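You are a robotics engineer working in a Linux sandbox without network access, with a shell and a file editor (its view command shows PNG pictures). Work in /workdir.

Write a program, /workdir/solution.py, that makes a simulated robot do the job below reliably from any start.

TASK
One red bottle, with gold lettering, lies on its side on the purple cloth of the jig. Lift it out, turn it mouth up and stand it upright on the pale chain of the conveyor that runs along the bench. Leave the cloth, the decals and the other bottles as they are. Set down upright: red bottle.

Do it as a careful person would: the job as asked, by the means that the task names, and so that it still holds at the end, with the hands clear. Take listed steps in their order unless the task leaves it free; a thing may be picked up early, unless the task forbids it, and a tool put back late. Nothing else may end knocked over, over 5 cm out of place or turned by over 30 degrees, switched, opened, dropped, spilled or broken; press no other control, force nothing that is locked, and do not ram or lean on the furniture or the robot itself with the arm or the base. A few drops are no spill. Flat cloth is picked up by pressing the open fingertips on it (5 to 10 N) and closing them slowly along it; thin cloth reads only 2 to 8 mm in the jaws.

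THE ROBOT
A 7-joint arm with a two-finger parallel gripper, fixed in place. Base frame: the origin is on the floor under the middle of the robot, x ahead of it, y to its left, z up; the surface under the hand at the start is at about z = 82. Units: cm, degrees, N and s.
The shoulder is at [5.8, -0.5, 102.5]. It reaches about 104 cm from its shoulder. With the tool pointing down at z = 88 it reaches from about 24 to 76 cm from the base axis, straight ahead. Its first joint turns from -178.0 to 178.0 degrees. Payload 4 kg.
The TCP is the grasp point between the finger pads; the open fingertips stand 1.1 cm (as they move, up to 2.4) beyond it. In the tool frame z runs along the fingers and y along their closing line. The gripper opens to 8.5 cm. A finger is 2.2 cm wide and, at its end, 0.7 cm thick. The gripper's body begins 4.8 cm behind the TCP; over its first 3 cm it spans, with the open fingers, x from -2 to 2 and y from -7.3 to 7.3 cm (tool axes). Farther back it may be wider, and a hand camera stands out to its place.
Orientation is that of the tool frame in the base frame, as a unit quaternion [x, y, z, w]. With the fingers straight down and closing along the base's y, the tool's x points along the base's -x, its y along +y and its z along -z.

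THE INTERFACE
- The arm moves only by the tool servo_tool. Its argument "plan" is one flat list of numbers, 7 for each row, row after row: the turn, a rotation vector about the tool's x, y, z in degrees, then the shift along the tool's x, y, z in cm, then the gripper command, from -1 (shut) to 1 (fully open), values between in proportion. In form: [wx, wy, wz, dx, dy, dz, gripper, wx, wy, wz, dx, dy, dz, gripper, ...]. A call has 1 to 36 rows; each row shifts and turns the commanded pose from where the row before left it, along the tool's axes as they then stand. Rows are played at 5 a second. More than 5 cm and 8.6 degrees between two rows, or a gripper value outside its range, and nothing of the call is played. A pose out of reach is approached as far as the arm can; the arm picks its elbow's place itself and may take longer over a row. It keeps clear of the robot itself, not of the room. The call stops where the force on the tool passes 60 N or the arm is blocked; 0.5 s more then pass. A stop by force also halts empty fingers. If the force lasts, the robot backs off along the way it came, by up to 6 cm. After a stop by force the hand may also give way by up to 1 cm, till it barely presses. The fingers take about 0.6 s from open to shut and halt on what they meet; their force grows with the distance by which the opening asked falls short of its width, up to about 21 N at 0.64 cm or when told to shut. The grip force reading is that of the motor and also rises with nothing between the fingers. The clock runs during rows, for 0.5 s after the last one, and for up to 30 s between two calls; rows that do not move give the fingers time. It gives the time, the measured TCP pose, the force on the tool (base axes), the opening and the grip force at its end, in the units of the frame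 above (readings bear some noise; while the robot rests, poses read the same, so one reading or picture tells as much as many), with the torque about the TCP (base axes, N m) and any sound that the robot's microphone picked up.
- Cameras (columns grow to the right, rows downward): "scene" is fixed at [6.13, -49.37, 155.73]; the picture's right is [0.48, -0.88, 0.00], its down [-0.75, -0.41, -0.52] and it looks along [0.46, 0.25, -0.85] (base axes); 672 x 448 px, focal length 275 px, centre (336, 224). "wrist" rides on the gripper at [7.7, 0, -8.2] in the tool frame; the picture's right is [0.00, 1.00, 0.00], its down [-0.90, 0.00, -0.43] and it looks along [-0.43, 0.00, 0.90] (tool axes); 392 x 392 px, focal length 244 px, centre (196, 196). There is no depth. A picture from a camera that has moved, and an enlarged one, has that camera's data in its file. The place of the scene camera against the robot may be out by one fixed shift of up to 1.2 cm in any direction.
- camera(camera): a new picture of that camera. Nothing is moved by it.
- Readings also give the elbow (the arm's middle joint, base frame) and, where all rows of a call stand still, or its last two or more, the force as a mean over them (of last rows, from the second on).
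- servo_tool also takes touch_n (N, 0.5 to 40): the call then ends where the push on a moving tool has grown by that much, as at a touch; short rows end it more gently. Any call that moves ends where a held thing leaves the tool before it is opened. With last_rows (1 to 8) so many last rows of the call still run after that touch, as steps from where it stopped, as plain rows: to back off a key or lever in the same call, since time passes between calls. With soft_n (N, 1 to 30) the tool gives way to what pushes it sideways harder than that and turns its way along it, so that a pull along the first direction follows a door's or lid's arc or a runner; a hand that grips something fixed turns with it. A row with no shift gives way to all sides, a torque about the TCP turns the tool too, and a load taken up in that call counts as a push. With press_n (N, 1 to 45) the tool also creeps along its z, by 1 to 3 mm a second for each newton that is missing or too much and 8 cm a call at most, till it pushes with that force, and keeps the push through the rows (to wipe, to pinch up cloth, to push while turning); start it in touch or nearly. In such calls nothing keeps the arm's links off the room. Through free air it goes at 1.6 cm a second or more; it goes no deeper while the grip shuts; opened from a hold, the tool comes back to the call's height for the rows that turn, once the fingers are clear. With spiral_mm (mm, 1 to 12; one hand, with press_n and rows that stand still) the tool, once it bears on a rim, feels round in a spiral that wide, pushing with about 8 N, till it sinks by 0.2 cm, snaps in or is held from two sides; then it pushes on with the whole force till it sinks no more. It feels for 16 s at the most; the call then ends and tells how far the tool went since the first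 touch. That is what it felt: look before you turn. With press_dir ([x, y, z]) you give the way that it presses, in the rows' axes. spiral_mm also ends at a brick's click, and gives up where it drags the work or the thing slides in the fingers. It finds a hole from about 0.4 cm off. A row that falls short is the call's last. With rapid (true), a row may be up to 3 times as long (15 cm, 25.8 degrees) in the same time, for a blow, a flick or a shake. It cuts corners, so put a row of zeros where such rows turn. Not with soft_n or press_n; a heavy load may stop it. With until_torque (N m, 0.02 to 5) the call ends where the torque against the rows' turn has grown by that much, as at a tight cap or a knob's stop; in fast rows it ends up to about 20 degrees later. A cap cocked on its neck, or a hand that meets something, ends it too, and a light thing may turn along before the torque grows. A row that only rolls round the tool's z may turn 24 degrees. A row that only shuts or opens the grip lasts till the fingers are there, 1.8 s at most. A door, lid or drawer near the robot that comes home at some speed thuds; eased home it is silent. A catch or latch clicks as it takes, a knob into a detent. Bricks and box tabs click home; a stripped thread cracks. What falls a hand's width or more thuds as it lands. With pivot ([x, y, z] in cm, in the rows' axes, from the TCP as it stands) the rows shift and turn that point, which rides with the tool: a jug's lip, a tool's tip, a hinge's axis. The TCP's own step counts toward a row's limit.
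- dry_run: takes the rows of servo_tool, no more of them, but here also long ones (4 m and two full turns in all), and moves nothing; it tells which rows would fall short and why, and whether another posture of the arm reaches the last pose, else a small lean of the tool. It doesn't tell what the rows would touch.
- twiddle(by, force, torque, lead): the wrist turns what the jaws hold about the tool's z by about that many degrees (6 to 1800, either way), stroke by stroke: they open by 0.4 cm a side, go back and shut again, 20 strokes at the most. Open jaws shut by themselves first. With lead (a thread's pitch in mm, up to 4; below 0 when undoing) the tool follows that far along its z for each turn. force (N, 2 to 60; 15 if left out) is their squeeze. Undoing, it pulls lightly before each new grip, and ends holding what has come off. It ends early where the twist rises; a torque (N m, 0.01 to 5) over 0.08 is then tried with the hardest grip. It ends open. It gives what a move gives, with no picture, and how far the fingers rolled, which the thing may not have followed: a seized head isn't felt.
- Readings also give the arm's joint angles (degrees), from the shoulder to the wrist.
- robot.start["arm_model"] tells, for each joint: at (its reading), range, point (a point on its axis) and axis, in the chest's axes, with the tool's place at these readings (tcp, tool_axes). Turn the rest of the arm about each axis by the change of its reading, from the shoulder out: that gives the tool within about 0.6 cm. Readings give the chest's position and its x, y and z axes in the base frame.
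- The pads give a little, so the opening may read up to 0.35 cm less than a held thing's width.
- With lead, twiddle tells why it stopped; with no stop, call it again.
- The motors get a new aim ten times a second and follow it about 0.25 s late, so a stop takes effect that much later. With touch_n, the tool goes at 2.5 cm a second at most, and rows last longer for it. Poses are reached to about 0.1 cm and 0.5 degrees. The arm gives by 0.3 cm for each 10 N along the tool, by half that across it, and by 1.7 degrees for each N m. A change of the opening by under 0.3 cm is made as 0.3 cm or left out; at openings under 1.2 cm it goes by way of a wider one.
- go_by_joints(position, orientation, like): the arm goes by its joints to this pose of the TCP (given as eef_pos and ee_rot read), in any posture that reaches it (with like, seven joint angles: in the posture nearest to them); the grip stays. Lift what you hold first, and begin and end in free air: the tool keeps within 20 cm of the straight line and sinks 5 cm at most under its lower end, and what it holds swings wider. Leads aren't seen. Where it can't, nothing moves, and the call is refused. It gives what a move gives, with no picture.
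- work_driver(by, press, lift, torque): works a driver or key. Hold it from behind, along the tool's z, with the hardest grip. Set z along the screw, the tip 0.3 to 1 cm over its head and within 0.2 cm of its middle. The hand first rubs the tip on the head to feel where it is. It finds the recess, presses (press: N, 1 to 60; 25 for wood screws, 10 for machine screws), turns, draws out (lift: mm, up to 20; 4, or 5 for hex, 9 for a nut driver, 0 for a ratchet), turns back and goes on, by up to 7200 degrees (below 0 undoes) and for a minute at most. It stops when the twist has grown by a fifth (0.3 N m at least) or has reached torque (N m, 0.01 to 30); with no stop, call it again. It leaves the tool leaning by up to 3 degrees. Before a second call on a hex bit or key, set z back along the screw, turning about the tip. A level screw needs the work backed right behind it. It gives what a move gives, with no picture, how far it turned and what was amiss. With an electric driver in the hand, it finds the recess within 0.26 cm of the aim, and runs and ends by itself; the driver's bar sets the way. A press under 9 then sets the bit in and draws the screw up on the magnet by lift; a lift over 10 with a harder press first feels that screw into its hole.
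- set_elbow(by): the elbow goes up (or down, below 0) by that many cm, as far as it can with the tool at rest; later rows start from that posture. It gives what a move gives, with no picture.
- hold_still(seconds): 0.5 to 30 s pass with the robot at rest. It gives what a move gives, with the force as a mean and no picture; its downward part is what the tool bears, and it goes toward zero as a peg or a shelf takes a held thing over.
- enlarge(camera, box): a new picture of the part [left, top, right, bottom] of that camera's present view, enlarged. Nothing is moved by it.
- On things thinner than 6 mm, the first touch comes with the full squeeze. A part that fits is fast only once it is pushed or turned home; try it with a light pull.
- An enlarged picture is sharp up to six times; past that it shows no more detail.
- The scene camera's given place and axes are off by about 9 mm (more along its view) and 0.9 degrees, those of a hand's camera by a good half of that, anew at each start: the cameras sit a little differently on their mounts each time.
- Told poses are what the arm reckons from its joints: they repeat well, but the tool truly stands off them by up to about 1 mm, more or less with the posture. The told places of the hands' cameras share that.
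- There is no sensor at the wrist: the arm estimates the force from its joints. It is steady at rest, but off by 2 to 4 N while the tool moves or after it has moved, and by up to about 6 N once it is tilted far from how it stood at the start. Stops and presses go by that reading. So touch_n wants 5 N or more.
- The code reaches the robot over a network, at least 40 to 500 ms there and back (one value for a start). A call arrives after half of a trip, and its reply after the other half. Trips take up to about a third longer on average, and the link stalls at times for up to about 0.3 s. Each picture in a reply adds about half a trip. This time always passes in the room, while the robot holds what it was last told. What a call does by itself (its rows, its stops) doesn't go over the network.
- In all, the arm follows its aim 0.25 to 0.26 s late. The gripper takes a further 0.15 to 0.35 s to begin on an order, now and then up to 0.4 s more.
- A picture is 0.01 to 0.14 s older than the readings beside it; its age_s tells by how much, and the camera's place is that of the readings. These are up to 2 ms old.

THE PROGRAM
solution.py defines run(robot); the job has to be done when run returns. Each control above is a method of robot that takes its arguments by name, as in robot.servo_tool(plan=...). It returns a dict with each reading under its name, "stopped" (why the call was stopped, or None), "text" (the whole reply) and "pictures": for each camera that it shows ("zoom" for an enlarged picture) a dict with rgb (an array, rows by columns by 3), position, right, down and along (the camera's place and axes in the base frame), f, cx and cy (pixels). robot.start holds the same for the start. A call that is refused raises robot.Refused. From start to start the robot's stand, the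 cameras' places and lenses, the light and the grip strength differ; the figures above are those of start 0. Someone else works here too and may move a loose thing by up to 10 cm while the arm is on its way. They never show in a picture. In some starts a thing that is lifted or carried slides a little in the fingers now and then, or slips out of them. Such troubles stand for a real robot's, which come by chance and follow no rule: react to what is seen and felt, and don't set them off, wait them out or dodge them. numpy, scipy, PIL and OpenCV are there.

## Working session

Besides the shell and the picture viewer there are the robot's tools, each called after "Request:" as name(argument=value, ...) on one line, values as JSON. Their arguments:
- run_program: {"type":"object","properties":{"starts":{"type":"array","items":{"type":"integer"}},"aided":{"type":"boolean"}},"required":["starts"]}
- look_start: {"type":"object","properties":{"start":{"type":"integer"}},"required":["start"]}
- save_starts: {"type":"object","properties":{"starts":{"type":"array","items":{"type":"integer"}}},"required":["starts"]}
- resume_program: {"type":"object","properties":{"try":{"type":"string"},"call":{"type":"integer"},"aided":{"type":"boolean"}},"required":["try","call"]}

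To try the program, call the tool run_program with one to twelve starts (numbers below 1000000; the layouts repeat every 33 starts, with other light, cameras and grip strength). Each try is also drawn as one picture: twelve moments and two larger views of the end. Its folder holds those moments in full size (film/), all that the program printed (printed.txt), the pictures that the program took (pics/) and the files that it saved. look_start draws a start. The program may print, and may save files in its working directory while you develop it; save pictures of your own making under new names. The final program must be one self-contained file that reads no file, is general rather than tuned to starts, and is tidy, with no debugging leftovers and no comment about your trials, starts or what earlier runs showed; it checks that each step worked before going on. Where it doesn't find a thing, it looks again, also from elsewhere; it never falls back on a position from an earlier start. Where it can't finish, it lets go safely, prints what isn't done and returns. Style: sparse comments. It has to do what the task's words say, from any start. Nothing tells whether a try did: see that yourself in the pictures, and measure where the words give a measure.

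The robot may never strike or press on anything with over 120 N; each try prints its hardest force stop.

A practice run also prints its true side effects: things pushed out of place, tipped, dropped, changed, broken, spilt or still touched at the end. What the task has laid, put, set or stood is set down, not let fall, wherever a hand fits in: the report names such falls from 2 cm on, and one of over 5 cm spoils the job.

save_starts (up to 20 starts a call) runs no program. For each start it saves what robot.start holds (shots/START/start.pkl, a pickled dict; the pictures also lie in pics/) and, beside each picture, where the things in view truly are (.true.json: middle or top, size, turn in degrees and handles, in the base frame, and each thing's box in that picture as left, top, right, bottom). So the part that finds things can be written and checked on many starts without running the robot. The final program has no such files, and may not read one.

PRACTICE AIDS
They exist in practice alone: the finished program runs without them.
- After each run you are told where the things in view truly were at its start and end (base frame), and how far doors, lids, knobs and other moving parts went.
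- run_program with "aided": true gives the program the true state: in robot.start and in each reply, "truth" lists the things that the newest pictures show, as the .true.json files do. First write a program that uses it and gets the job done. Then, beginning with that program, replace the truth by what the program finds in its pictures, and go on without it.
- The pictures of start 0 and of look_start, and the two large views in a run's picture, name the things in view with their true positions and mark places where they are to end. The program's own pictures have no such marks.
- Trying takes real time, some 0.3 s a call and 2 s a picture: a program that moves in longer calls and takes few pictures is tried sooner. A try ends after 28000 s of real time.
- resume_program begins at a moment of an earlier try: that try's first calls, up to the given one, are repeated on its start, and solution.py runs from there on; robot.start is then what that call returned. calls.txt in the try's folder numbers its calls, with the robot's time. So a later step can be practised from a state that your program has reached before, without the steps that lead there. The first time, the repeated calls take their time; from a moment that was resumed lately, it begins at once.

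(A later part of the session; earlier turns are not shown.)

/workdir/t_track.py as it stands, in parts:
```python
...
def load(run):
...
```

Request:
run_program(starts=[6,7,8,10,11,12,13,14], aided=true)

```text
start 6: the program ran to its end; ended at 375 s after 168 calls; force stops 0; side effects: purple cloth was pushed out of place; picture: runs/015_start6/film.png
truly, at the start (base frame, cm): red bottle with a gold name middle [30.7, -50.7, 88.5], turned -91.0 degrees; conveyor chain middle [78.5, -16.5, 84.4], turned -90.0 degrees; banded red bottle middle [50.0, -5.5, 92.4], turned -80.0 degrees; banded red bottle middle [60.5, -7.0, 92.4], turned -110.0 degrees; red bottle with a crooked band middle [45.8, -16.9, 92.4], turned -150.0 degrees; emergency stop middle [66.1, 11.2, 90.9], slid to 0.0 (shut 0.0, open 0.9); banded red bottle middle [32.5, -13.3, 92.4], turned 82.0 degrees; gold name decal middle [52.6, 7.8, 82.0], its own corners [[47.6, 9.3, 82.0], [47.8, 5.7, 82.0], [57.6, 6.2, 82.0], [57.4, 9.8, 82.0]], 100% lying open; red stop key middle [66.1, 16.6, 89.3], slid to -0.0 (shut 0.0, open 0.6); film with spare decals middle [52.8, 16.5, 82.0], its own corners [[46.1, 28.5, 82.0], [46.1, 4.5, 82.0], [59.6, 4.5, 82.0], [59.6, 28.5, 82.0]], 100% lying open; gold band decal middle [48.3, 19.5, 82.0], its own corners [[46.7, 26.9, 82.0], [47.3, 11.9, 82.0], [49.9, 12.0, 82.0], [49.3, 27.0, 82.0]], 100% lying open; gold band decal middle [52.6, 19.5, 82.0], its own corners [[51.3, 27.0, 82.0], [51.3, 12.0, 82.0], [53.9, 12.0, 82.0], [53.9, 27.0, 82.0]], 100% lying open; green start key middle [66.1, 20.4, 89.3], slid to -0.0 (shut 0.0, open 0.6); flaked band decal middle [56.9, 19.5, 82.0], its own corners [[55.9, 27.0, 82.0], [55.3,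 12.0, 82.0], [57.9, 11.9, 82.0], [58.5, 26.9, 82.0]], 100% lying open; banded red bottle middle [25.3, -19.9, 92.4], turned 88.0 degrees; conveyor main switch middle [66.1, 29.3, 89.0], turned to 90.0 degrees (shut 0.0, open 90.0)
truly, at the end (base frame, cm): red bottle with a gold name middle [78.0, -33.7, 95.8], turned -98.0 degrees; conveyor chain middle [78.5, -16.5, 84.4], turned -90.0 degrees; square gold decal middle [54.0, -29.8, 82.6], its own corners [[52.8, -27.9, 82.8], [52.1, -31.0, 82.6], [55.2, -31.7, 82.5], [55.9, -28.6, 82.7]], 100% lying open; gold name decal middle [53.4, -35.9, 82.5], its own corners [[57.8, -38.6, 82.5], [58.5, -35.1, 82.5], [48.9, -33.1, 82.5], [48.2, -36.6, 82.5]], 100% lying open; clear film sheet middle [52.2, -30.8, 82.8], its own corners [[43.6, -24.0, 83.6], [42.1, -38.3, 82.5], [61.2, -37.8, 82.5], [61.8, -23.3, 83.7]], 100% lying open; steel decal tray middle [52.6, -37.9, 82.9], turned -90.0 degrees; clear film sheet middle [51.4, -27.7, 83.0], its own corners [[42.2, -21.0, 84.2], [42.2, -34.7, 82.5], [60.0, -33.6, 82.5], [61.2, -21.4, 84.1]], 100% lying open; red bottle with a crooked band middle [45.8, -16.9, 92.4], turned -150.0 degrees; tray liner middle [52.5, -40.4, 82.5], its own corners [[43.9, -31.0, 82.5], [43.8, -49.2, 82.5], [61.0, -50.3, 82.4], [61.4, -31.1, 82.4]], 100% lying open; tray liner middle [51.9, -40.6, 82.4], its own corners [[43.0, -31.0, 82.4], [43.0, -49.6, 82.4], [60.5, -50.6, 82.4], [60.9, -31.0, 82.4]], 100% lying open; tray liner middle [51.9, -40.8, 82.4], its own corners [[42.0, -31.0, 82.4], [42.0, -50.0, 82.4], [61.5, -51.0, 82.4], [61.9, -31.0, 82.4]], 100% lying open; square gold decal middle [47.3, -29.0, 82.7], its own corners [[45.6, -27.5, 82.9], [45.8, -30.7, 82.6], [49.0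, -30.5, 82.6], [48.8, -27.3, 82.9]], 100% lying open; gold name decal middle [48.0, -42.9, 82.5], its own corners [[42.9, -41.8, 82.4], [43.4, -45.3, 82.5], [53.1, -44.0, 82.5], [52.6, -40.4, 82.5]], 100% lying open; laser cord middle [52.4, -44.9, 139.8]; banded red bottle middle [60.5, -7.0, 92.4], turned -110.0 degrees; square gold decal middle [44.1, -27.4, 82.9], its own corners [[43.1, -25.4, 83.3], [42.1, -28.4, 82.7], [45.2, -29.3, 82.6], [46.1, -26.3, 83.1]], 100% lying open
truly, parts that move: emergency stop slides from 0 (shut) to 9 (open) mm: 0 at the start, 0 to 0 on the way, 0 at the end; red stop key slides from 0 (shut) to 6 (open) mm: -0 at the start, -0 to -0 on the way, -0 at the end; green start key slides from 0 (shut) to 6 (open) mm: -0 at the start, -0 to -0 on the way, -0 at the end; conveyor main switch turns from 0 (shut) to 90 (open) degrees: 90 at the start, 90 to 90 on the way, 90 at the end; laser switch turns from -25 (shut) to 25 (open) degrees: 25 at the start, 25 to 25 on the way, 25 at the end
Starting over: the bottle would not come upright.
Starting over: the bottle has turned too far in the fingers.
Done: the red bottle stands upright on the chain.

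start 7: the program ran to its end; ended at 94 s after 49 calls; force stops 0; side effects: none; picture: runs/015_start7/film.png
truly, at the start (base frame, cm): red bottle with a gold name middle [25.7, -60.7, 88.5], turned -91.0 degrees; conveyor chain middle [73.5, -26.5, 84.4], turned -90.0 degrees; banded red bottle middle [20.3, -29.9, 92.4], turned 88.0 degrees; purple cloth middle [19.2, -61.3, 84.3], its own corners [[11.8, -53.6, 81.4], [10.2, -67.9, 82.2], [26.3, -69.9, 82.7], [28.3, -54.2, 83.4]], 85% lying open; banded red bottle middle [27.5, -23.3, 92.4], turned 82.0 degrees; square gold decal middle [38.5, -39.3, 82.7], its own corners [[37.7, -37.2, 82.9], [36.4, -40.1, 82.6], [39.4, -41.4, 82.5], [40.7, -38.5, 82.8]], 100% lying open; square gold decal middle [39.1, -37.4, 82.9], its own corners [[38.1, -35.4, 83.3], [37.1, -38.4, 82.7], [40.2, -39.3, 82.6], [41.1, -36.3, 83.1]], 100% lying open; red bottle with a crooked band middle [40.8, -26.9, 92.4], turned -150.0 degrees; square gold decal middle [42.3, -39.0, 82.7], its own corners [[40.6, -37.5, 82.9], [40.8, -40.7, 82.6], [44.0, -40.5, 82.6], [43.8, -37.3, 82.9]], 100% lying open; gold name decal middle [43.0, -52.9, 82.5], its own corners [[37.9, -51.8, 82.4], [38.4, -55.3, 82.5], [48.1, -54.0, 82.5], [47.6, -50.4, 82.5]], 100% lying open; gold name decal middle [41.1, -60.9, 82.5], its own corners [[36.4, -58.5, 82.5], [36.0, -62.0, 82.9], [45.6, -63.3, 82.6], [46.2, -59.8, 82.5]], 100% lying open
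truly, at the end (base frame, cm): red bottle with a gold name middle [74.3, -42.1, 95.8], turned -89.0 degrees; conveyor chain middle [73.5, -26.5, 84.4], turned -90.0 degrees; square gold decal middle [55.1, -38.0, 82.8], its own corners [[53.6, -36.3, 83.1], [53.4, -39.4, 82.6], [56.6, -39.6, 82.6], [56.8, -36.5, 83.0]], 100% lying open; square gold decal middle [49.0, -39.8, 82.6], its own corners [[47.8, -37.9, 82.8], [47.1, -41.0, 82.6], [50.2, -41.7, 82.5], [50.9, -38.6, 82.7]], 100% lying open; gold name decal middle [48.4, -45.9, 82.5], its own corners [[52.8, -48.6, 82.5], [53.5, -45.1, 82.5], [43.9, -43.1, 82.5], [43.2, -46.6, 82.5]], 100% lying open; clear film sheet middle [47.2, -40.8, 82.8], its own corners [[38.6, -34.0, 83.6], [37.1, -48.3, 82.5], [56.2, -47.8, 82.5], [56.8, -33.3, 83.7]], 100% lying open; red bottle with a crooked band middle [40.8, -26.9, 92.4], turned -150.0 degrees; clear film sheet middle [46.4, -37.7, 83.0], its own corners [[37.2, -31.0, 84.2], [37.2, -44.7, 82.5], [55.0, -43.6, 82.5], [56.2, -31.4, 84.1]], 100% lying open; steel decal tray middle [47.6, -47.9, 82.9], turned -90.0 degrees; tray liner middle [47.5, -50.4, 82.5], its own corners [[38.8, -41.0, 82.5], [38.8, -59.2, 82.5], [56.0, -60.3, 82.4], [56.4, -41.1, 82.4]], 100% lying open; tray liner middle [46.9, -50.6, 82.4], its own corners [[38.0, -41.0, 82.4], [38.0, -59.6, 82.4], [55.5, -60.6, 82.4], [55.9, -41.0, 82.4]], 100% lying open; tray liner middle [46.9, -50.8, 82.4], its own corners [[37.0, -41.0, 82.4], [37.0, -60.0, 82.4], [56.5, -61.0, 82.4], [56.9, -41.0, 82.4]], 100% lying open; banded red bottle middle [55.5, -17.0, 92.4], turned -110.0 degrees; square gold decal middle [42.3, -39.0, 82.7], its own corners [[40.6, -37.5, 82.9], [40.8, -40.7, 82.6], [44.0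, -40.5, 82.6], [43.8, -37.3, 82.9]], 100% lying open; gold name decal middle [51.6, -57.1, 82.5], its own corners [[46.4, -56.3, 82.5], [47.1, -59.8, 82.5], [56.7, -58.0, 82.7], [56.0, -54.5, 82.5]], 100% lying open; gold name decal middle [43.0, -52.9, 82.5], its own corners [[37.9, -51.8, 82.4], [38.4, -55.3, 82.5], [48.1, -54.0, 82.5], [47.6, -50.4, 82.5]], 100% lying open
truly, parts that move: emergency stop slides from 0 (shut) to 9 (open) mm: 0 at the start, 0 to 0 on the way, 0 at the end
Done: the red bottle stands upright on the chain.

start 8: the program ran to its end; ended at 100 s after 49 calls; force stops 0; side effects: none; picture: runs/015_start8/film.png
truly, at the start (base frame, cm): red bottle with a gold name middle [25.7, -55.7, 88.5], turned -91.0 degrees; conveyor chain middle [73.5, -21.5, 84.4], turned -90.0 degrees; banded red bottle middle [27.5, -18.3, 92.4], turned 82.0 degrees; banded red bottle middle [20.3, -24.9, 92.4], turned 88.0 degrees; red bottle with a crooked band middle [40.8, -21.9, 92.4], turned -150.0 degrees; banded red bottle middle [45.0, -10.5, 92.4], turned -80.0 degrees; square gold decal middle [39.1, -32.4, 82.9], its own corners [[38.1, -30.4, 83.3], [37.1, -33.4, 82.7], [40.2, -34.3, 82.6], [41.1, -31.3, 83.1]], 100% lying open; square gold decal middle [38.6, -34.3, 82.7], its own corners [[37.7, -32.2, 82.9], [36.4, -35.1, 82.6], [39.4, -36.4, 82.5], [40.7, -33.5, 82.8]], 100% lying open; laser switch middle [33.5, -51.8, 130.3], turned to 25.0 degrees (shut -25.0, open 25.0); square gold decal middle [42.3, -34.0, 82.7], its own corners [[40.6, -32.5, 82.9], [40.8, -35.7, 82.6], [44.0, -35.5, 82.6], [43.8, -32.3, 82.9]], 100% lying open; banded red bottle middle [55.5, -12.0, 92.4], turned -110.0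 degrees; clear film sheet middle [46.4, -32.7, 83.0], its own corners [[37.2, -26.0, 84.2], [37.2, -39.7, 82.5], [55.1, -38.6, 82.5], [56.2, -26.4, 84.1]], 100% lying open; clear film sheet middle [47.2, -35.8, 82.8], its own corners [[38.6, -28.9, 83.6], [37.1, -43.2, 82.5], [56.2, -42.8, 82.5], [56.8, -28.3, 83.7]], 100% lying open; square gold decal middle [49.0, -34.8, 82.6], its own corners [[47.8, -32.8, 82.8], [47.1, -35.9, 82.6], [50.2, -36.7, 82.5], [51.0, -33.6, 82.7]], 100% lying open; gold name decal middle [48.4, -40.9, 82.5], its own corners [[52.8, -43.6, 82.5], [53.5, -40.1, 82.5], [43.9, -38.1, 82.5], [43.2, -41.6, 82.5]], 100% lying open; steel decal tray middle [47.6, -42.9, 82.9], turned -90.0 degrees
truly, at the end (base frame, cm): red bottle with a gold name middle [74.1, -38.1, 95.8], turned -91.0 degrees; conveyor chain middle [73.5, -21.5, 84.4], turned -90.0 degrees; gold name decal middle [48.4, -40.9, 82.5], its own corners [[52.8, -43.6, 82.5], [53.5, -40.1, 82.5], [43.9, -38.1, 82.5], [43.2, -41.6, 82.5]], 100% lying open; clear film sheet middle [47.2, -35.8, 82.8], its own corners [[38.6, -28.9, 83.6], [37.1, -43.2, 82.5], [56.2, -42.8, 82.5], [56.8, -28.3, 83.7]], 100% lying open; steel decal tray middle [47.6, -42.9, 82.9], turned -90.0 degrees; red bottle with a crooked band middle [40.8, -21.9, 92.4], turned -150.0 degrees; clear film sheet middle [46.4, -32.7, 83.0], its own corners [[37.2, -26.0, 84.2], [37.2, -39.7, 82.5], [55.1, -38.6, 82.5], [56.2, -26.4, 84.1]], 100% lying open; tray liner middle [47.5, -45.4, 82.5], its own corners [[38.9, -36.0, 82.5], [38.8, -54.2, 82.5], [56.0, -55.3, 82.4], [56.4, -36.1, 82.4]], 100% lying open; tray liner middle [46.9, -45.6, 82.4], its own corners [[38.1, -36.0, 82.4], [38.1, -54.6, 82.4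], [55.5, -55.6, 82.4], [55.9, -36.0, 82.4]], 100% lying open; tray liner middle [46.9, -45.8, 82.4], its own corners [[37.1, -36.0, 82.4], [37.1, -55.0, 82.4], [56.5, -56.0, 82.4], [56.9, -36.0, 82.4]], 100% lying open; square gold decal middle [42.3, -34.0, 82.7], its own corners [[40.6, -32.5, 82.9], [40.8, -35.7, 82.6], [44.0, -35.5, 82.6], [43.8, -32.3, 82.9]], 100% lying open; banded red bottle middle [55.5, -12.0, 92.4], turned -110.0 degrees; gold name decal middle [43.0, -47.9, 82.5], its own corners [[37.9, -46.8, 82.4], [38.4, -50.3, 82.5], [48.1, -49.0, 82.5], [47.6, -45.4, 82.5]], 100% lying open; laser cord middle [47.4, -49.9, 139.8]; square gold decal middle [39.1, -32.4, 82.9], its own corners [[38.1, -30.4, 83.3], [37.1, -33.4, 82.7], [40.2, -34.3, 82.6], [41.1, -31.3, 83.1]], 100% lying open; square gold decal middle [38.6, -34.3, 82.7], its own corners [[37.7, -32.2, 82.9], [36.4, -35.1, 82.6], [39.4, -36.4, 82.5], [40.7, -33.5, 82.8]], 100% lying open
truly, parts that move: laser switch turns from -25 (shut) to 25 (open) degrees: 25 at the start, 25 to 25 on the way, 25 at the end
Done: the red bottle stands upright on the chain.

start 10: the program ran to its end; ended at 225 s after 122 calls; force stops 0; side effects: none; picture: runs/015_start10/film.png
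truly, at the start (base frame, cm): red bottle with a gold name middle [25.7, -60.7, 88.5], turned -91.0 degrees; conveyor chain middle [73.5, -26.5, 84.4], turned -90.0 degrees; red bottle with a crooked band middle [40.8, -26.9, 92.4], turned -150.0 degrees; banded red bottle middle [27.5, -23.3, 92.4], turned 82.0 degrees; banded red bottle middle [20.3, -29.9, 92.4], turned 88.0 degrees; banded red bottle middle [45.0, -15.5, 92.4], turned -80.0 degrees; square gold decal middle [39.1, -37.4, 82.9], its own corners [[38.1, -35.4, 83.3], [37.1, -38.4, 82.7], [40.2, -39.3, 82.6], [41.1, -36.3, 83.1]], 100% lying open; square gold decal middle [38.5, -39.3, 82.7], its own corners [[37.7, -37.2, 82.9], [36.4, -40.1, 82.6], [39.4, -41.4, 82.5], [40.7, -38.5, 82.8]], 100% lying open; square gold decal middle [42.3, -39.0, 82.7], its own corners [[40.6, -37.5, 82.9], [40.8, -40.7, 82.6], [44.0, -40.5, 82.6], [43.8, -37.3, 82.9]], 100% lying open; clear film sheet middle [46.4, -37.7, 83.0], its own corners [[37.2, -31.0, 84.2], [37.2, -44.7, 82.5], [55.0, -43.6, 82.5], [56.2, -31.4, 84.1]], 100% lying open; banded red bottle middle [55.5, -17.0, 92.4], turned -110.0 degrees; clear film sheet middle [47.2, -40.8, 82.8], its own corners [[38.6, -34.0, 83.6], [37.1, -48.3, 82.5], [56.2, -47.8, 82.5], [56.8, -33.3, 83.7]], 100% lying open; square gold decal middle [49.0, -39.8, 82.6], its own corners [[47.8, -37.9, 82.8], [47.1, -41.0, 82.6], [50.2, -41.7, 82.5], [50.9, -38.6, 82.7]], 100% lying open; gold name decal middle [48.4, -45.9, 82.5], its own corners [[52.8, -48.6, 82.5], [53.5, -45.1, 82.5], [43.9, -43.1, 82.5], [43.2, -46.6, 82.5]], 100% lying open; square gold decal middle [55.1, -38.0, 82.8], its own corners [[53.6, -36.3, 83.1], [53.4, -39.4, 82.6], [56.6, -39.6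, 82.6], [56.8, -36.5, 83.0]], 100% lying open; steel decal tray middle [47.6, -47.9, 82.9], turned -90.0 degrees
truly, at the end (base frame, cm): red bottle with a gold name middle [73.7, -43.6, 95.8], turned -81.0 degrees; conveyor chain middle [73.5, -26.5, 84.4], turned -90.0 degrees; square gold decal middle [55.1, -38.0, 82.8], its own corners [[53.6, -36.3, 83.1], [53.4, -39.4, 82.6], [56.6, -39.6, 82.6], [56.8, -36.5, 83.0]], 100% lying open; square gold decal middle [49.0, -39.8, 82.6], its own corners [[47.8, -37.9, 82.8], [47.1, -41.0, 82.6], [50.2, -41.7, 82.5], [50.9, -38.6, 82.7]], 100% lying open; gold name decal middle [48.4, -45.9, 82.5], its own corners [[52.8, -48.6, 82.5], [53.5, -45.1, 82.5], [43.9, -43.1, 82.5], [43.2, -46.6, 82.5]], 100% lying open; clear film sheet middle [47.2, -40.8, 82.8], its own corners [[38.6, -34.0, 83.6], [37.1, -48.3, 82.5], [56.2, -47.8, 82.5], [56.8, -33.3, 83.7]], 100% lying open; steel decal tray middle [47.6, -47.9, 82.9], turned -90.0 degrees; clear film sheet middle [46.4, -37.7, 83.0], its own corners [[37.2, -31.0, 84.2], [37.2, -44.7, 82.5], [55.0, -43.6, 82.5], [56.2, -31.4, 84.1]], 100% lying open; red bottle with a crooked band middle [40.8, -26.9, 92.4], turned -150.0 degrees; tray liner middle [47.5, -50.4, 82.5], its own corners [[38.8, -41.0, 82.5], [38.8, -59.2, 82.5], [56.0, -60.3, 82.4], [56.4, -41.1, 82.4]], 100% lying open; tray liner middle [46.9, -50.6, 82.4], its own corners [[38.0, -41.0, 82.4], [38.0, -59.6, 82.4], [55.5, -60.6, 82.4], [55.9, -41.0, 82.4]], 100% lying open; tray liner middle [46.9, -50.8, 82.4], its own corners [[37.0, -41.0, 82.4], [37.0, -60.0, 82.4], [56.5, -61.0, 82.4], [56.9, -41.0, 82.4]], 100% lying open; gold name decal middle [51.6, -57.1, 82.5], its own corners [[46.4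, -56.3, 82.5], [47.1, -59.8, 82.5], [56.7, -58.0, 82.7], [56.0, -54.5, 82.5]], 100% lying open; square gold decal middle [42.3, -39.0, 82.7], its own corners [[40.6, -37.5, 82.9], [40.8, -40.7, 82.6], [44.0, -40.5, 82.6], [43.8, -37.3, 82.9]], 100% lying open; gold name decal middle [43.0, -52.9, 82.5], its own corners [[37.9, -51.8, 82.4], [38.4, -55.3, 82.5], [48.1, -54.0, 82.5], [47.6, -50.4, 82.5]], 100% lying open; banded red bottle middle [55.5, -17.0, 92.4], turned -110.0 degrees
truly, parts that move: laser switch turns from -25 (shut) to 25 (open) degrees: 25 at the start, 25 to 25 on the way, 25 at the end; emergency stop slides from 0 (shut) to 9 (open) mm: 0 at the start, 0 to 0 on the way, 0 at the end
Starting over: the bottle slipped out of the fingers.
Starting over: the bottle slipped out of the fingers.
Done: the red bottle stands upright on the chain.

start 11: the program ran to its end; ended at 94 s after 49 calls; force stops 0; side effects: none; picture: runs/015_start11/film.png
truly, at the start (base frame, cm): red bottle with a gold name middle [25.7, -55.7, 88.5], turned -91.0 degrees; conveyor chain middle [73.5, -21.5, 84.4], turned -90.0 degrees; banded red bottle middle [20.3, -24.9, 92.4], turned 88.0 degrees; purple cloth middle [19.2, -56.3, 84.3], its own corners [[11.8, -48.6, 81.4], [10.2, -62.9, 82.2], [26.3, -64.9, 82.7], [28.3, -49.2, 83.4]], 85% lying open; laser switch middle [33.5, -51.8, 130.3], turned to 25.0 degrees (shut -25.0, open 25.0); banded red bottle middle [27.5, -18.3, 92.4], turned 82.0 degrees; square gold decal middle [38.6, -34.3, 82.7], its own corners [[37.7, -32.2, 82.9], [36.4, -35.1, 82.6], [39.4, -36.4, 82.5], [40.7, -33.5, 82.8]], 100% lying open; square gold decal middle [39.1, -32.4, 82.9], its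 own corners [[38.1, -30.4, 83.3], [37.1, -33.4, 82.7], [40.2, -34.3, 82.6], [41.1, -31.3, 83.1]], 100% lying open; red bottle with a crooked band middle [40.8, -21.9, 92.4], turned -150.0 degrees; laser plug middle [45.6, -52.1, 128.5], turned 90.0 degrees; gold name decal middle [43.0, -47.9, 82.5], its own corners [[37.9, -46.8, 82.4], [38.4, -50.3, 82.5], [48.1, -49.0, 82.5], [47.6, -45.4, 82.5]], 100% lying open; square gold decal middle [42.3, -34.0, 82.7], its own corners [[40.6, -32.5, 82.9], [40.8, -35.7, 82.6], [44.0, -35.5, 82.6], [43.8, -32.3, 82.9]], 100% lying open; gold name decal middle [41.1, -55.9, 82.5], its own corners [[36.5, -53.5, 82.5], [36.0, -57.0, 82.9], [45.6, -58.3, 82.6], [46.2, -54.8, 82.5]], 100% lying open; tray liner middle [46.9, -45.6, 82.4], its own corners [[38.1, -36.0, 82.4], [38.1, -54.6, 82.4], [55.5, -55.6, 82.4], [55.9, -36.0, 82.4]], 100% lying open; tray liner middle [46.9, -45.8, 82.4], its own corners [[37.1, -36.0, 82.4], [37.1, -55.0, 82.4], [56.5, -56.0, 82.4], [56.9, -36.0, 82.4]], 100% lying open; clear film sheet middle [46.4, -32.7, 83.0], its own corners [[37.2, -26.0, 84.2], [37.2, -39.7, 82.5], [55.1, -38.6, 82.5], [56.2, -26.4, 84.1]], 100% lying open
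truly, at the end (base frame, cm): red bottle with a gold name middle [74.1, -37.4, 95.8], turned -90.0 degrees; conveyor chain middle [73.5, -21.5, 84.4], turned -90.0 degrees; laser plug middle [45.6, -52.1, 128.5], turned 90.0 degrees; clear film sheet middle [47.2, -35.8, 82.8], its own corners [[38.6, -28.9, 83.6], [37.1, -43.2, 82.5], [56.2, -42.8, 82.5], [56.8, -28.3, 83.7]], 100% lying open; steel decal tray middle [47.6, -42.9, 82.9], turned -90.0 degrees; tray liner middle [47.5, -45.4, 82.5], its own corners [[38.9, -36.0, 82.5], [38.8, -54.2, 82.5], [56.0, -55.3, 82.4], [56.4, -36.1, 82.4]], 100% lying open; tray liner middle [46.9, -45.6, 82.4], its own corners [[38.1, -36.0, 82.4], [38.1, -54.6, 82.4], [55.5, -55.6, 82.4], [55.9, -36.0, 82.4]], 100% lying open; tray liner middle [46.9, -45.8, 82.4], its own corners [[37.1, -36.0, 82.4], [37.1, -55.0, 82.4], [56.5, -56.0, 82.4], [56.9, -36.0, 82.4]], 100% lying open; banded red bottle middle [55.5, -12.0, 92.4], turned -110.0 degrees; gold name decal middle [51.6, -52.1, 82.5], its own corners [[46.4, -51.2, 82.5], [47.1, -54.8, 82.5], [56.7, -53.0, 82.7], [56.1, -49.5, 82.5]], 100% lying open; gold name decal middle [43.0, -47.9, 82.5], its own corners [[37.9, -46.8, 82.4], [38.4, -50.3, 82.5], [48.1, -49.0, 82.5], [47.6, -45.4, 82.5]], 100% lying open; laser cord middle [47.4, -49.9, 139.8]; gold name decal middle [50.5, -55.9, 82.5], its own corners [[45.3, -55.5, 82.5], [46.4, -58.9, 82.9], [55.7, -56.3, 82.4], [54.7, -52.8, 82.6]], 100% lying open; laser switch middle [33.5, -51.8, 130.3], turned to 25.0 degrees (shut -25.0, open 25.0); gold name decal middle [47.4, -55.9, 82.6], its own corners [[52.2, -58.0, 82.8], [52.4, -54.4, 82.6], [42.6, -53.8, 82.5], [42.4, -57.4, 82.7]], 100% lying open; gold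 name decal middle [41.1, -55.9, 82.5], its own corners [[36.5, -53.5, 82.5], [36.0, -57.0, 82.9], [45.6, -58.3, 82.6], [46.2, -54.8, 82.5]], 100% lying open
truly, parts that move: laser switch turns from -25 (shut) to 25 (open) degrees: 25 at the start, 25 to 25 on the way, 25 at the end
Done: the red bottle stands upright on the chain.

start 12: the program ran to its end; ended at 104 s after 49 calls; force stops 0; side effects: none; picture: runs/015_start12/film.png
truly, at the start (base frame, cm): red bottle with a gold name middle [25.7, -60.7, 88.5], turned -91.0 degrees; conveyor chain middle [73.5, -26.5, 84.4], turned -90.0 degrees; red bottle with a crooked band middle [40.8, -26.9, 92.4], turned -150.0 degrees; banded red bottle middle [27.5, -23.3, 92.4], turned 82.0 degrees; banded red bottle middle [20.3, -29.9, 92.4], turned 88.0 degrees; banded red bottle middle [45.0, -15.5, 92.4], turned -80.0 degrees; square gold decal middle [39.1, -37.4, 82.9], its own corners [[38.1, -35.4, 83.3], [37.1, -38.4, 82.7], [40.2, -39.3, 82.6], [41.1, -36.3, 83.1]], 100% lying open; square gold decal middle [38.5, -39.3, 82.7], its own corners [[37.7, -37.2, 82.9], [36.4, -40.1, 82.6], [39.4, -41.4, 82.5], [40.7, -38.5, 82.8]], 100% lying open; square gold decal middle [42.3, -39.0, 82.7], its own corners [[40.6, -37.5, 82.9], [40.8, -40.7, 82.6], [44.0, -40.5, 82.6], [43.8, -37.3, 82.9]], 100% lying open; clear film sheet middle [46.4, -37.7, 83.0], its own corners [[37.2, -31.0, 84.2], [37.2, -44.7, 82.5], [55.0, -43.6, 82.5], [56.2, -31.4, 84.1]], 100% lying open; clear film sheet middle [47.2, -40.8, 82.8], its own corners [[38.6, -34.0, 83.6], [37.1, -48.3, 82.5], [56.2, -47.8, 82.5], [56.8, -33.3, 83.7]], 100% lying open; banded red bottle middle [55.5,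 -17.0, 92.4], turned -110.0 degrees; square gold decal middle [49.0, -39.8, 82.6], its own corners [[47.8, -37.9, 82.8], [47.1, -41.0, 82.6], [50.2, -41.7, 82.5], [50.9, -38.6, 82.7]], 100% lying open; gold name decal middle [48.4, -45.9, 82.5], its own corners [[52.8, -48.6, 82.5], [53.5, -45.1, 82.5], [43.9, -43.1, 82.5], [43.2, -46.6, 82.5]], 100% lying open; square gold decal middle [55.1, -38.0, 82.8], its own corners [[53.6, -36.3, 83.1], [53.4, -39.4, 82.6], [56.6, -39.6, 82.6], [56.8, -36.5, 83.0]], 100% lying open; steel decal tray middle [47.6, -47.9, 82.9], turned -90.0 degrees
truly, at the end (base frame, cm): red bottle with a gold name middle [74.0, -42.4, 95.8], turned -90.0 degrees; conveyor chain middle [73.5, -26.5, 84.4], turned -90.0 degrees; square gold decal middle [55.1, -38.0, 82.8], its own corners [[53.6, -36.3, 83.1], [53.4, -39.4, 82.6], [56.6, -39.6, 82.6], [56.8, -36.5, 83.0]], 100% lying open; square gold decal middle [49.0, -39.8, 82.6], its own corners [[47.8, -37.9, 82.8], [47.1, -41.0, 82.6], [50.2, -41.7, 82.5], [50.9, -38.6, 82.7]], 100% lying open; gold name decal middle [48.4, -45.9, 82.5], its own corners [[52.8, -48.6, 82.5], [53.5, -45.1, 82.5], [43.9, -43.1, 82.5], [43.2, -46.6, 82.5]], 100% lying open; clear film sheet middle [47.2, -40.8, 82.8], its own corners [[38.6, -34.0, 83.6], [37.1, -48.3, 82.5], [56.2, -47.8, 82.5], [56.8, -33.3, 83.7]], 100% lying open; red bottle with a crooked band middle [40.8, -26.9, 92.4], turned -150.0 degrees; clear film sheet middle [46.4, -37.7, 83.0], its own corners [[37.2, -31.0, 84.2], [37.2, -44.7, 82.5], [55.0, -43.6, 82.5], [56.2, -31.4, 84.1]], 100% lying open; steel decal tray middle [47.6, -47.9, 82.9], turned -90.0 degrees; tray liner middle [47.5, -50.4, 82.5], its own corners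 [[38.8, -41.0, 82.5], [38.8, -59.2, 82.5], [56.0, -60.3, 82.4], [56.4, -41.1, 82.4]], 100% lying open; tray liner middle [46.9, -50.6, 82.4], its own corners [[38.0, -41.0, 82.4], [38.0, -59.6, 82.4], [55.5, -60.6, 82.4], [55.9, -41.0, 82.4]], 100% lying open; tray liner middle [46.9, -50.8, 82.4], its own corners [[37.0, -41.0, 82.4], [37.0, -60.0, 82.4], [56.5, -61.0, 82.4], [56.9, -41.0, 82.4]], 100% lying open; square gold decal middle [42.3, -39.0, 82.7], its own corners [[40.6, -37.5, 82.9], [40.8, -40.7, 82.6], [44.0, -40.5, 82.6], [43.8, -37.3, 82.9]], 100% lying open; banded red bottle middle [55.5, -17.0, 92.4], turned -110.0 degrees; gold name decal middle [51.6, -57.1, 82.5], its own corners [[46.4, -56.3, 82.5], [47.1, -59.8, 82.5], [56.7, -58.0, 82.7], [56.0, -54.5, 82.5]], 100% lying open; gold name decal middle [43.0, -52.9, 82.5], its own corners [[37.9, -51.8, 82.4], [38.4, -55.3, 82.5], [48.1, -54.0, 82.5], [47.6, -50.4, 82.5]], 100% lying open
truly, parts that move: laser switch turns from -25 (shut) to 25 (open) degrees: 25 at the start, 25 to 25 on the way, 25 at the end; emergency stop slides from 0 (shut) to 9 (open) mm: 0 at the start, 0 to 0 on the way, 0 at the end
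Done: the red bottle stands upright on the chain.

start 13: the program ran to its end; ended at 314 s after 151 calls; force stops 0; side effects: none; picture: runs/015_start13/film.png
truly, at the start (base frame, cm): red bottle with a gold name middle [25.7, -55.7, 88.5], turned -91.0 degrees; conveyor chain middle [73.5, -21.5, 84.4], turned -90.0 degrees; banded red bottle middle [20.3, -24.9, 92.4], turned 88.0 degrees; banded red bottle middle [27.5, -18.3, 92.4], turned 82.0 degrees; red bottle with a crooked band middle [40.8, -21.9, 92.4], turned -150.0 degrees; square gold decal middle [39.1, -32.4, 82.9], its own corners [[38.1, -30.4, 83.3], [37.1, -33.4, 82.7], [40.2, -34.3, 82.6], [41.1, -31.3, 83.1]], 100% lying open; square gold decal middle [38.5, -34.3, 82.7], its own corners [[37.7, -32.2, 82.9], [36.4, -35.1, 82.6], [39.4, -36.4, 82.5], [40.7, -33.5, 82.8]], 100% lying open; square gold decal middle [42.3, -34.0, 82.7], its own corners [[40.6, -32.5, 82.9], [40.8, -35.7, 82.6], [44.0, -35.5, 82.6], [43.8, -32.3, 82.9]], 100% lying open; clear film sheet middle [46.4, -32.7, 83.0], its own corners [[37.2, -26.0, 84.2], [37.2, -39.7, 82.5], [55.0, -38.6, 82.5], [56.2, -26.4, 84.1]], 100% lying open; clear film sheet middle [47.2, -35.8, 82.8], its own corners [[38.6, -29.0, 83.6], [37.1, -43.3, 82.5], [56.2, -42.8, 82.5], [56.8, -28.3, 83.7]], 100% lying open; laser switch middle [33.5, -51.9, 130.3], turned to 25.0 degrees (shut -25.0, open 25.0); square gold decal middle [49.0, -34.8, 82.6], its own corners [[47.8, -32.9, 82.8], [47.1, -36.0, 82.6], [50.2, -36.7, 82.5], [50.9, -33.6, 82.7]], 100% lying open; gold name decal middle [43.0, -47.9, 82.5], its own corners [[37.9, -46.8, 82.4], [38.4, -50.3, 82.5], [48.1, -49.0, 82.5], [47.6, -45.4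, 82.5]], 100% lying open; gold name decal middle [48.4, -40.9, 82.5], its own corners [[52.8, -43.6, 82.5], [53.5, -40.1, 82.5], [43.9, -38.1, 82.5], [43.2, -41.6, 82.5]], 100% lying open; steel decal tray middle [47.6, -42.9, 82.9], turned -90.0 degrees; banded red bottle middle [45.0, -10.5, 92.4], turned -80.0 degrees
truly, at the end (base frame, cm): red bottle with a gold name middle [73.8, -38.1, 95.8], turned -100.0 degrees; conveyor chain middle [73.5, -21.5, 84.4], turned -90.0 degrees; gold name decal middle [48.4, -40.9, 82.5], its own corners [[52.8, -43.6, 82.5], [53.5, -40.1, 82.5], [43.9, -38.1, 82.5], [43.2, -41.6, 82.5]], 100% lying open; clear film sheet middle [47.2, -35.8, 82.8], its own corners [[38.6, -29.0, 83.6], [37.1, -43.3, 82.5], [56.2, -42.8, 82.5], [56.8, -28.3, 83.7]], 100% lying open; steel decal tray middle [47.6, -42.9, 82.9], turned -90.0 degrees; clear film sheet middle [46.4, -32.7, 83.0], its own corners [[37.2, -26.0, 84.2], [37.2, -39.7, 82.5], [55.0, -38.6, 82.5], [56.2, -26.4, 84.1]], 100% lying open; red bottle with a crooked band middle [40.8, -21.9, 92.4], turned -150.0 degrees; tray liner middle [47.5, -45.4, 82.5], its own corners [[38.8, -36.0, 82.5], [38.8, -54.2, 82.5], [56.0, -55.3, 82.4], [56.4, -36.1, 82.4]], 100% lying open; tray liner middle [46.9, -45.6, 82.4], its own corners [[38.0, -36.0, 82.4], [38.0, -54.6, 82.4], [55.5, -55.6, 82.4], [55.9, -36.0, 82.4]], 100% lying open; tray liner middle [46.9, -45.8, 82.4], its own corners [[37.0, -36.0, 82.4], [37.0, -55.0, 82.4], [56.5, -56.0, 82.4], [56.9, -36.0, 82.4]], 100% lying open; square gold decal middle [42.3, -34.0, 82.7], its own corners [[40.6, -32.5, 82.9], [40.8, -35.7, 82.6], [44.0, -35.5, 82.6], [43.8, -32.3, 82.9]], 100% lying open; banded red bottle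 middle [55.5, -12.0, 92.4], turned -110.0 degrees; gold name decal middle [43.0, -47.9, 82.5], its own corners [[37.9, -46.8, 82.4], [38.4, -50.3, 82.5], [48.1, -49.0, 82.5], [47.6, -45.4, 82.5]], 100% lying open; laser cord middle [47.4, -49.9, 139.8]; square gold decal middle [39.1, -32.4, 82.9], its own corners [[38.1, -30.4, 83.3], [37.1, -33.4, 82.7], [40.2, -34.3, 82.6], [41.1, -31.3, 83.1]], 100% lying open; square gold decal middle [38.5, -34.3, 82.7], its own corners [[37.7, -32.2, 82.9], [36.4, -35.1, 82.6], [39.4, -36.4, 82.5], [40.7, -33.5, 82.8]], 100% lying open
truly, parts that move: laser switch turns from -25 (shut) to 25 (open) degrees: 25 at the start, 25 to 25 on the way, 25 at the end
Starting over: the bottle slipped out of the fingers.
Starting over: the bottle would not come upright.
Done: the red bottle stands upright on the chain.

start 14: the program ran to its end; ended at 101 s after 49 calls; force stops 0; side effects: none; picture: runs/015_start14/film.png
truly, at the start (base frame, cm): red bottle with a gold name middle [25.7, -60.7, 88.5], turned -91.0 degrees; conveyor chain middle [73.5, -26.5, 84.4], turned -90.0 degrees; banded red bottle middle [45.0, -15.5, 92.4], turned -80.0 degrees; emergency stop middle [61.1, 1.2, 90.9], slid to 0.0 (shut 0.0, open 0.9); red stop key middle [61.1, 6.6, 89.3], slid to -0.0 (shut 0.0, open 0.6); gold name decal middle [47.6, -2.2, 82.0], its own corners [[42.6, -0.7, 82.0], [42.8, -4.3, 82.0], [52.6, -3.8, 82.0], [52.4, -0.2, 82.0]], 100% lying open; film with spare decals middle [47.8, 6.5, 82.0], its own corners [[41.1, 18.5, 82.0], [41.0, -5.5, 82.0], [54.5, -5.5, 82.0], [54.6, 18.5, 82.0]], 100% lying open; green start key middle [61.1, 10.4, 89.3], slid to -0.0 (shut 0.0, open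 0.6); gold band decal middle [43.3, 9.5, 82.0], its own corners [[41.7, 16.9, 82.0], [42.3, 2.0, 82.0], [44.9, 2.0, 82.0], [44.3, 17.0, 82.0]], 100% lying open; gold band decal middle [47.6, 9.5, 82.0], its own corners [[46.3, 17.0, 82.0], [46.3, 2.0, 82.0], [48.9, 2.0, 82.0], [48.9, 17.0, 82.0]], 100% lying open; banded red bottle middle [55.5, -17.0, 92.4], turned -110.0 degrees; flaked band decal middle [51.9, 9.5, 82.0], its own corners [[50.9, 17.0, 82.0], [50.3, 2.0, 82.0], [52.9, 1.9, 82.0], [53.5, 16.9, 82.0]], 100% lying open; speed dial middle [61.1, 14.7, 89.0], turned to 90.0 degrees (shut 0.0, open 180.0); conveyor main switch middle [61.1, 19.3, 89.0], turned to 90.0 degrees (shut 0.0, open 90.0); red bottle with a crooked band middle [40.8, -26.9, 92.4], turned -150.0 degrees; banded red bottle middle [27.5, -23.3, 92.4], turned 82.0 degrees
truly, at the end (base frame, cm): red bottle with a gold name middle [73.9, -43.3, 95.8], turned -92.0 degrees; conveyor chain middle [73.5, -26.5, 84.4], turned -90.0 degrees; square gold decal middle [55.1, -38.0, 82.8], its own corners [[53.6, -36.3, 83.1], [53.4, -39.4, 82.6], [56.6, -39.6, 82.6], [56.8, -36.5, 83.0]], 100% lying open; square gold decal middle [49.0, -39.8, 82.6], its own corners [[47.8, -37.9, 82.8], [47.1, -41.0, 82.6], [50.2, -41.7, 82.5], [50.9, -38.6, 82.7]], 100% lying open; gold name decal middle [48.4, -45.9, 82.5], its own corners [[52.8, -48.6, 82.5], [53.5, -45.1, 82.5], [43.9, -43.1, 82.5], [43.2, -46.6, 82.5]], 100% lying open; clear film sheet middle [47.2, -40.8, 82.8], its own corners [[38.6, -34.0, 83.6], [37.1, -48.3, 82.5], [56.2, -47.8, 82.5], [56.8, -33.3, 83.7]], 100% lying open; steel decal tray middle [47.6, -47.9, 82.9], turned -90.0 degrees; red bottle with a crooked band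 middle [40.8, -26.9, 92.4], turned -150.0 degrees; clear film sheet middle [46.4, -37.7, 83.0], its own corners [[37.2, -31.0, 84.2], [37.2, -44.7, 82.5], [55.0, -43.6, 82.5], [56.2, -31.4, 84.1]], 100% lying open; tray liner middle [47.5, -50.4, 82.5], its own corners [[38.8, -41.0, 82.5], [38.8, -59.2, 82.5], [56.0, -60.3, 82.4], [56.4, -41.1, 82.4]], 100% lying open; tray liner middle [46.9, -50.6, 82.4], its own corners [[38.0, -41.0, 82.4], [38.0, -59.6, 82.4], [55.5, -60.6, 82.4], [55.9, -41.0, 82.4]], 100% lying open; tray liner middle [46.9, -50.8, 82.4], its own corners [[37.0, -41.0, 82.4], [37.0, -60.0, 82.4], [56.5, -61.0, 82.4], [56.9, -41.0, 82.4]], 100% lying open; gold name decal middle [51.6, -57.1, 82.5], its own corners [[46.4, -56.3, 82.5], [47.1, -59.8, 82.5], [56.7, -58.0, 82.7], [56.0, -54.5, 82.5]], 100% lying open; square gold decal middle [42.3, -39.0, 82.7], its own corners [[40.6, -37.5, 82.9], [40.8, -40.7, 82.6], [44.0, -40.5, 82.6], [43.8, -37.3, 82.9]], 100% lying open; gold name decal middle [43.0, -52.9, 82.5], its own corners [[37.9, -51.8, 82.4], [38.4, -55.3, 82.5], [48.1, -54.0, 82.5], [47.6, -50.4, 82.5]], 100% lying open; square gold decal middle [39.1, -37.4, 82.9], its own corners [[38.1, -35.4, 83.3], [37.1, -38.4, 82.7], [40.2, -39.3, 82.6], [41.1, -36.3, 83.1]], 100% lying open
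truly, parts that move: emergency stop slides from 0 (shut) to 9 (open) mm: 0 at the start, 0 to 0 on the way, 0 at the end; red stop key slides from 0 (shut) to 6 (open) mm: -0 at the start, -0 to -0 on the way, -0 at the end; green start key slides from 0 (shut) to 6 (open) mm: -0 at the start, -0 to -0 on the way, -0 at the end; speed dial turns from 0 (shut) to 180 (open) degrees: 90 at the start, 90 to 90 on the way, 90 at the end; conveyor main switch turns from 0 (shut) to 90 (open) degrees: 90 at the start, 90 to 90 on the way, 90 at the end; laser switch turns from -25 (shut) to 25 (open) degrees: 25 at the start, 25 to 25 on the way, 25 at the end
Done: the red bottle stands upright on the chain.
```

```bash
cd /workdir && cat > rec2.py <<'E'
import pickle,sys,numpy as np
from scipy.spatial.transform import Rotation as Rot
L=pickle.load(open('runs/'+sys.argv[1]+'/rec.pkl','rb'))
lo=int(sys.argv[2]) if len(sys.argv)>2 else 0; hi=int(sys.argv[3]) if len(sys.argv)>3 else 999
prev=8.5
for i,(name,kw,o) in list(enumerate(L))[lo:hi]:
    if 'refused' in o: print(i,name,'REFUSED',o['refused']); continue
    if name=='camera': continue
    g=o['finger_gap']; show=g<8.3 or prev<8.3 or len(sys.argv)>4; prev=g
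    if not show: continue
    R=Rot.from_quat(o['ee_rot']).as_matrix(); p=np.array(o['eef_pos'])
    b=[t for t in o.get('truth') or [] if 'bottle with a gold' in t['name']]
    s=''
    if b:
        c=np.array(b[0]['centre']); d=R.T@(c-p); s=f"t{b[0]['tilt']} in {d[0]:.1f} {d[2]:.1f}"+(f' {c}' if g<6.5 or g>8.3 else '')
    print(i,'T' if 'touch_n' in kw else name[:1],*[f'{v:.1f}' for v in p],f"p{-np.degrees(np.arcsin(R[2,2])):.0f} F{o['force'][0]:.0f},{o['force'][2]:.0f} g{g} {o['grasp_force']:.0f}",s,'!' if o['stopped'] else '')
E
python rec2.py 015_start6
```

```text
29 s 24.6 -50.7 87.6 p89 F1,3 g7.92 39 t89 in 6.2 -0.8 
30 s 23.6 -50.6 92.6 p90 F-0,-7 g7.92 38 t96 in 6.2 -0.2 
31 s 20.5 -50.7 99.0 p55 F2,-5 g7.89 37 t65 in 6.3 0.3 
32 s 22.0 -50.7 109.3 p15 F1,-4 g7.89 37 t25 in 6.4 0.2 
33 s 26.5 -33.2 110.4 p5 F1,-3 g7.89 37 t15 in 6.3 0.3 
34 s 78.3 -32.6 110.6 p5 F1,-6 g7.77 34 t19 in 6.6 0.8 
35 s 78.4 -32.6 110.6 p5 F0,-5 g7.77 34 t19 in 6.6 0.8 
36 s 78.3 -32.8 97.3 p5 F0,-4 g7.71 32 t23 in 6.7 1.4 
38 s 80.5 -32.7 92.1 p5 F1,-5 g7.71 32 t23 in 6.7 1.5 
40 T 80.6 -32.7 89.7 p6 F2,-2 g7.71 32 t29 in 6.6 2.2 !
41 s 80.4 -32.7 89.7 p6 F4,1 g7.71 32 t30 in 6.6 2.2 
43 s 80.0 -32.7 89.5 p6 F2,4 g7.71 31 t30 in 6.7 2.3 
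45 s 79.7 -32.8 89.5 p6 F1,8 g7.71 32 t30 in 6.6 2.2 
47 s 79.4 -32.8 89.5 p6 F2,11 g7.71 32 t30 in 6.7 2.2 
49 s 79.2 -32.8 89.5 p7 F1,15 g7.71 31 t31 in 6.7 2.2 
51 s 79.0 -32.8 89.5 p8 F1,18 g7.71 31 t31 in 6.6 2.2 
53 s 78.6 -32.8 89.4 p8 F1,21 g7.68 31 t32 in 6.7 2.2 
55 s 78.5 -32.8 89.4 p7 F1,2 g7.68 39 t32 in 6.7 2.3 
57 s 78.3 -32.6 110.6 p5 F0,-5 g7.63 36 t37 in 6.6 3.2 
58 s 26.6 -33.4 110.3 p5 F2,-6 g7.63 36 t38 in 6.6 3.3 
59 s 22.0 -50.7 109.3 p15 F-0,-6 g7.63 36 t47 in 6.6 3.3 
60 s 20.6 -50.8 99.0 p55 F-0,-5 g7.63 36 t87 in 6.6 3.2 
61 s 23.1 -50.7 93.1 p89 F-7,2 g7.63 37 t117 in 6.8 2.8 
62 T 23.2 -50.8 93.0 p88 F0,-4 g7.63 37 t117 in 6.8 2.8 !
63 s 23.2 -50.7 93.0 p89 F-1,-1 g8.53 0 t89 in 5.2 4.4 [ 28.5 -50.7  88.7] 
94 s 22.3 -50.7 87.8 p89 F-2,2 g7.89 39 t89 in 6.3 -0.8 
95 s 21.3 -50.7 92.7 p88 F-1,-6 g7.83 38 t95 in 6.2 -0.3 
96 s 18.4 -50.6 99.2 p55 F-1,-6 g7.83 38 t62 in 6.3 -0.3 
97 s 19.8 -50.5 109.3 p15 F1,-4 g8.09 38 t54 in 3.8 3.8 
98 s 24.1 -33.7 110.3 p5 F-2,-4 g8.03 37 t48 in 3.7 4.3 
99 s 78.3 -32.9 109.8 p5 F1,-4 g8.03 36 t49 in 3.7 4.3 
100 s 78.3 -32.9 110.2 p5 F1,-4 g8.03 36 t49 in 3.6 4.2 
101 s 78.3 -33.3 97.3 p5 F1,-4 g8.03 36 t48 in 3.7 4.3 
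103 s 78.3 -33.0 110.3 p5 F0,-4 g7.95 34 t52 in 3.8 4.8 
104 s 24.2 -33.6 110.1 p5 F1,-4 g7.92 32 t55 in 3.6 5.0 
105 s 19.7 -50.5 109.3 p15 F0,-4 g7.92 38 t71 in 3.3 5.5 
106 s 18.4 -50.6 99.2 p55 F1,-5 g7.92 39 t111 in 3.4 5.5 
107 s 21.2 -50.6 92.8 p88 F-1,-4 g7.83 37 t104 in 6.0 3.1 
108 T 21.3 -50.6 90.4 p88 F-0,-2 g7.83 36 t90 in 6.3 1.9 !
109 s 21.2 -50.6 90.4 p89 F0,-2 g8.53 0 t90 in 6.4 1.8 [ 27.7 -50.7  88.8] 
140 s 21.4 -50.6 87.8 p87 F1,2 g7.8 39 t90 in 6.4 -0.7 
141 s 20.4 -50.7 92.8 p88 F0,-6 g7.8 38 t94 in 6.4 -0.3 
142 s 17.4 -50.5 99.2 p54 F-1,-6 g7.8 38 t60 in 6.5 -0.3 
143 s 18.9 -50.7 109.2 p15 F-0,-5 g7.8 39 t21 in 6.4 -0.3 
144 s 23.2 -34.0 110.4 p5 F1,-5 g7.8 39 t11 in 6.4 -0.3 
145 s 78.4 -33.7 110.2 p5 F0,-5 g7.8 39 t11 in 6.5 -0.4 
146 s 78.4 -33.7 110.3 p5 F-1,-6 g7.8 38 t11 in 6.4 -0.4 
147 s 78.4 -33.6 97.2 p5 F0,-5 g7.8 38 t11 in 6.4 -0.4 
149 s 80.0 -33.6 92.4 p5 F2,-5 g7.8 38 t11 in 6.5 -0.4 
151 T 80.1 -33.6 89.8 p5 F1,-3 g7.8 38 t11 in 6.4 -0.4 !
152 s 79.8 -33.6 89.7 p5 F1,2 g7.8 39 t10 in 6.5 -0.4 
154 s 79.5 -33.6 89.5 p6 F1,5 g7.77 39 t4 in 6.4 -1.0 
156 s 79.2 -33.6 89.5 p6 F1,7 g7.77 38 t5 in 6.4 -1.0 
158 s 79.0 -33.6 89.5 p6 F2,10 g7.77 39 t5 in 6.4 -1.0 
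160 s 78.7 -33.7 89.3 p6 F1,12 g7.77 38 t2 in 6.5 -1.3 
162 s 78.6 -33.7 89.2 p6 F-0,1 g7.77 38 t1 in 6.6 -1.4 
164 s 78.7 -33.7 89.2 p6 F0,2 g8.53 0 t0 in 6.5 -1.4 [ 78.  -33.7  95.8] 
```

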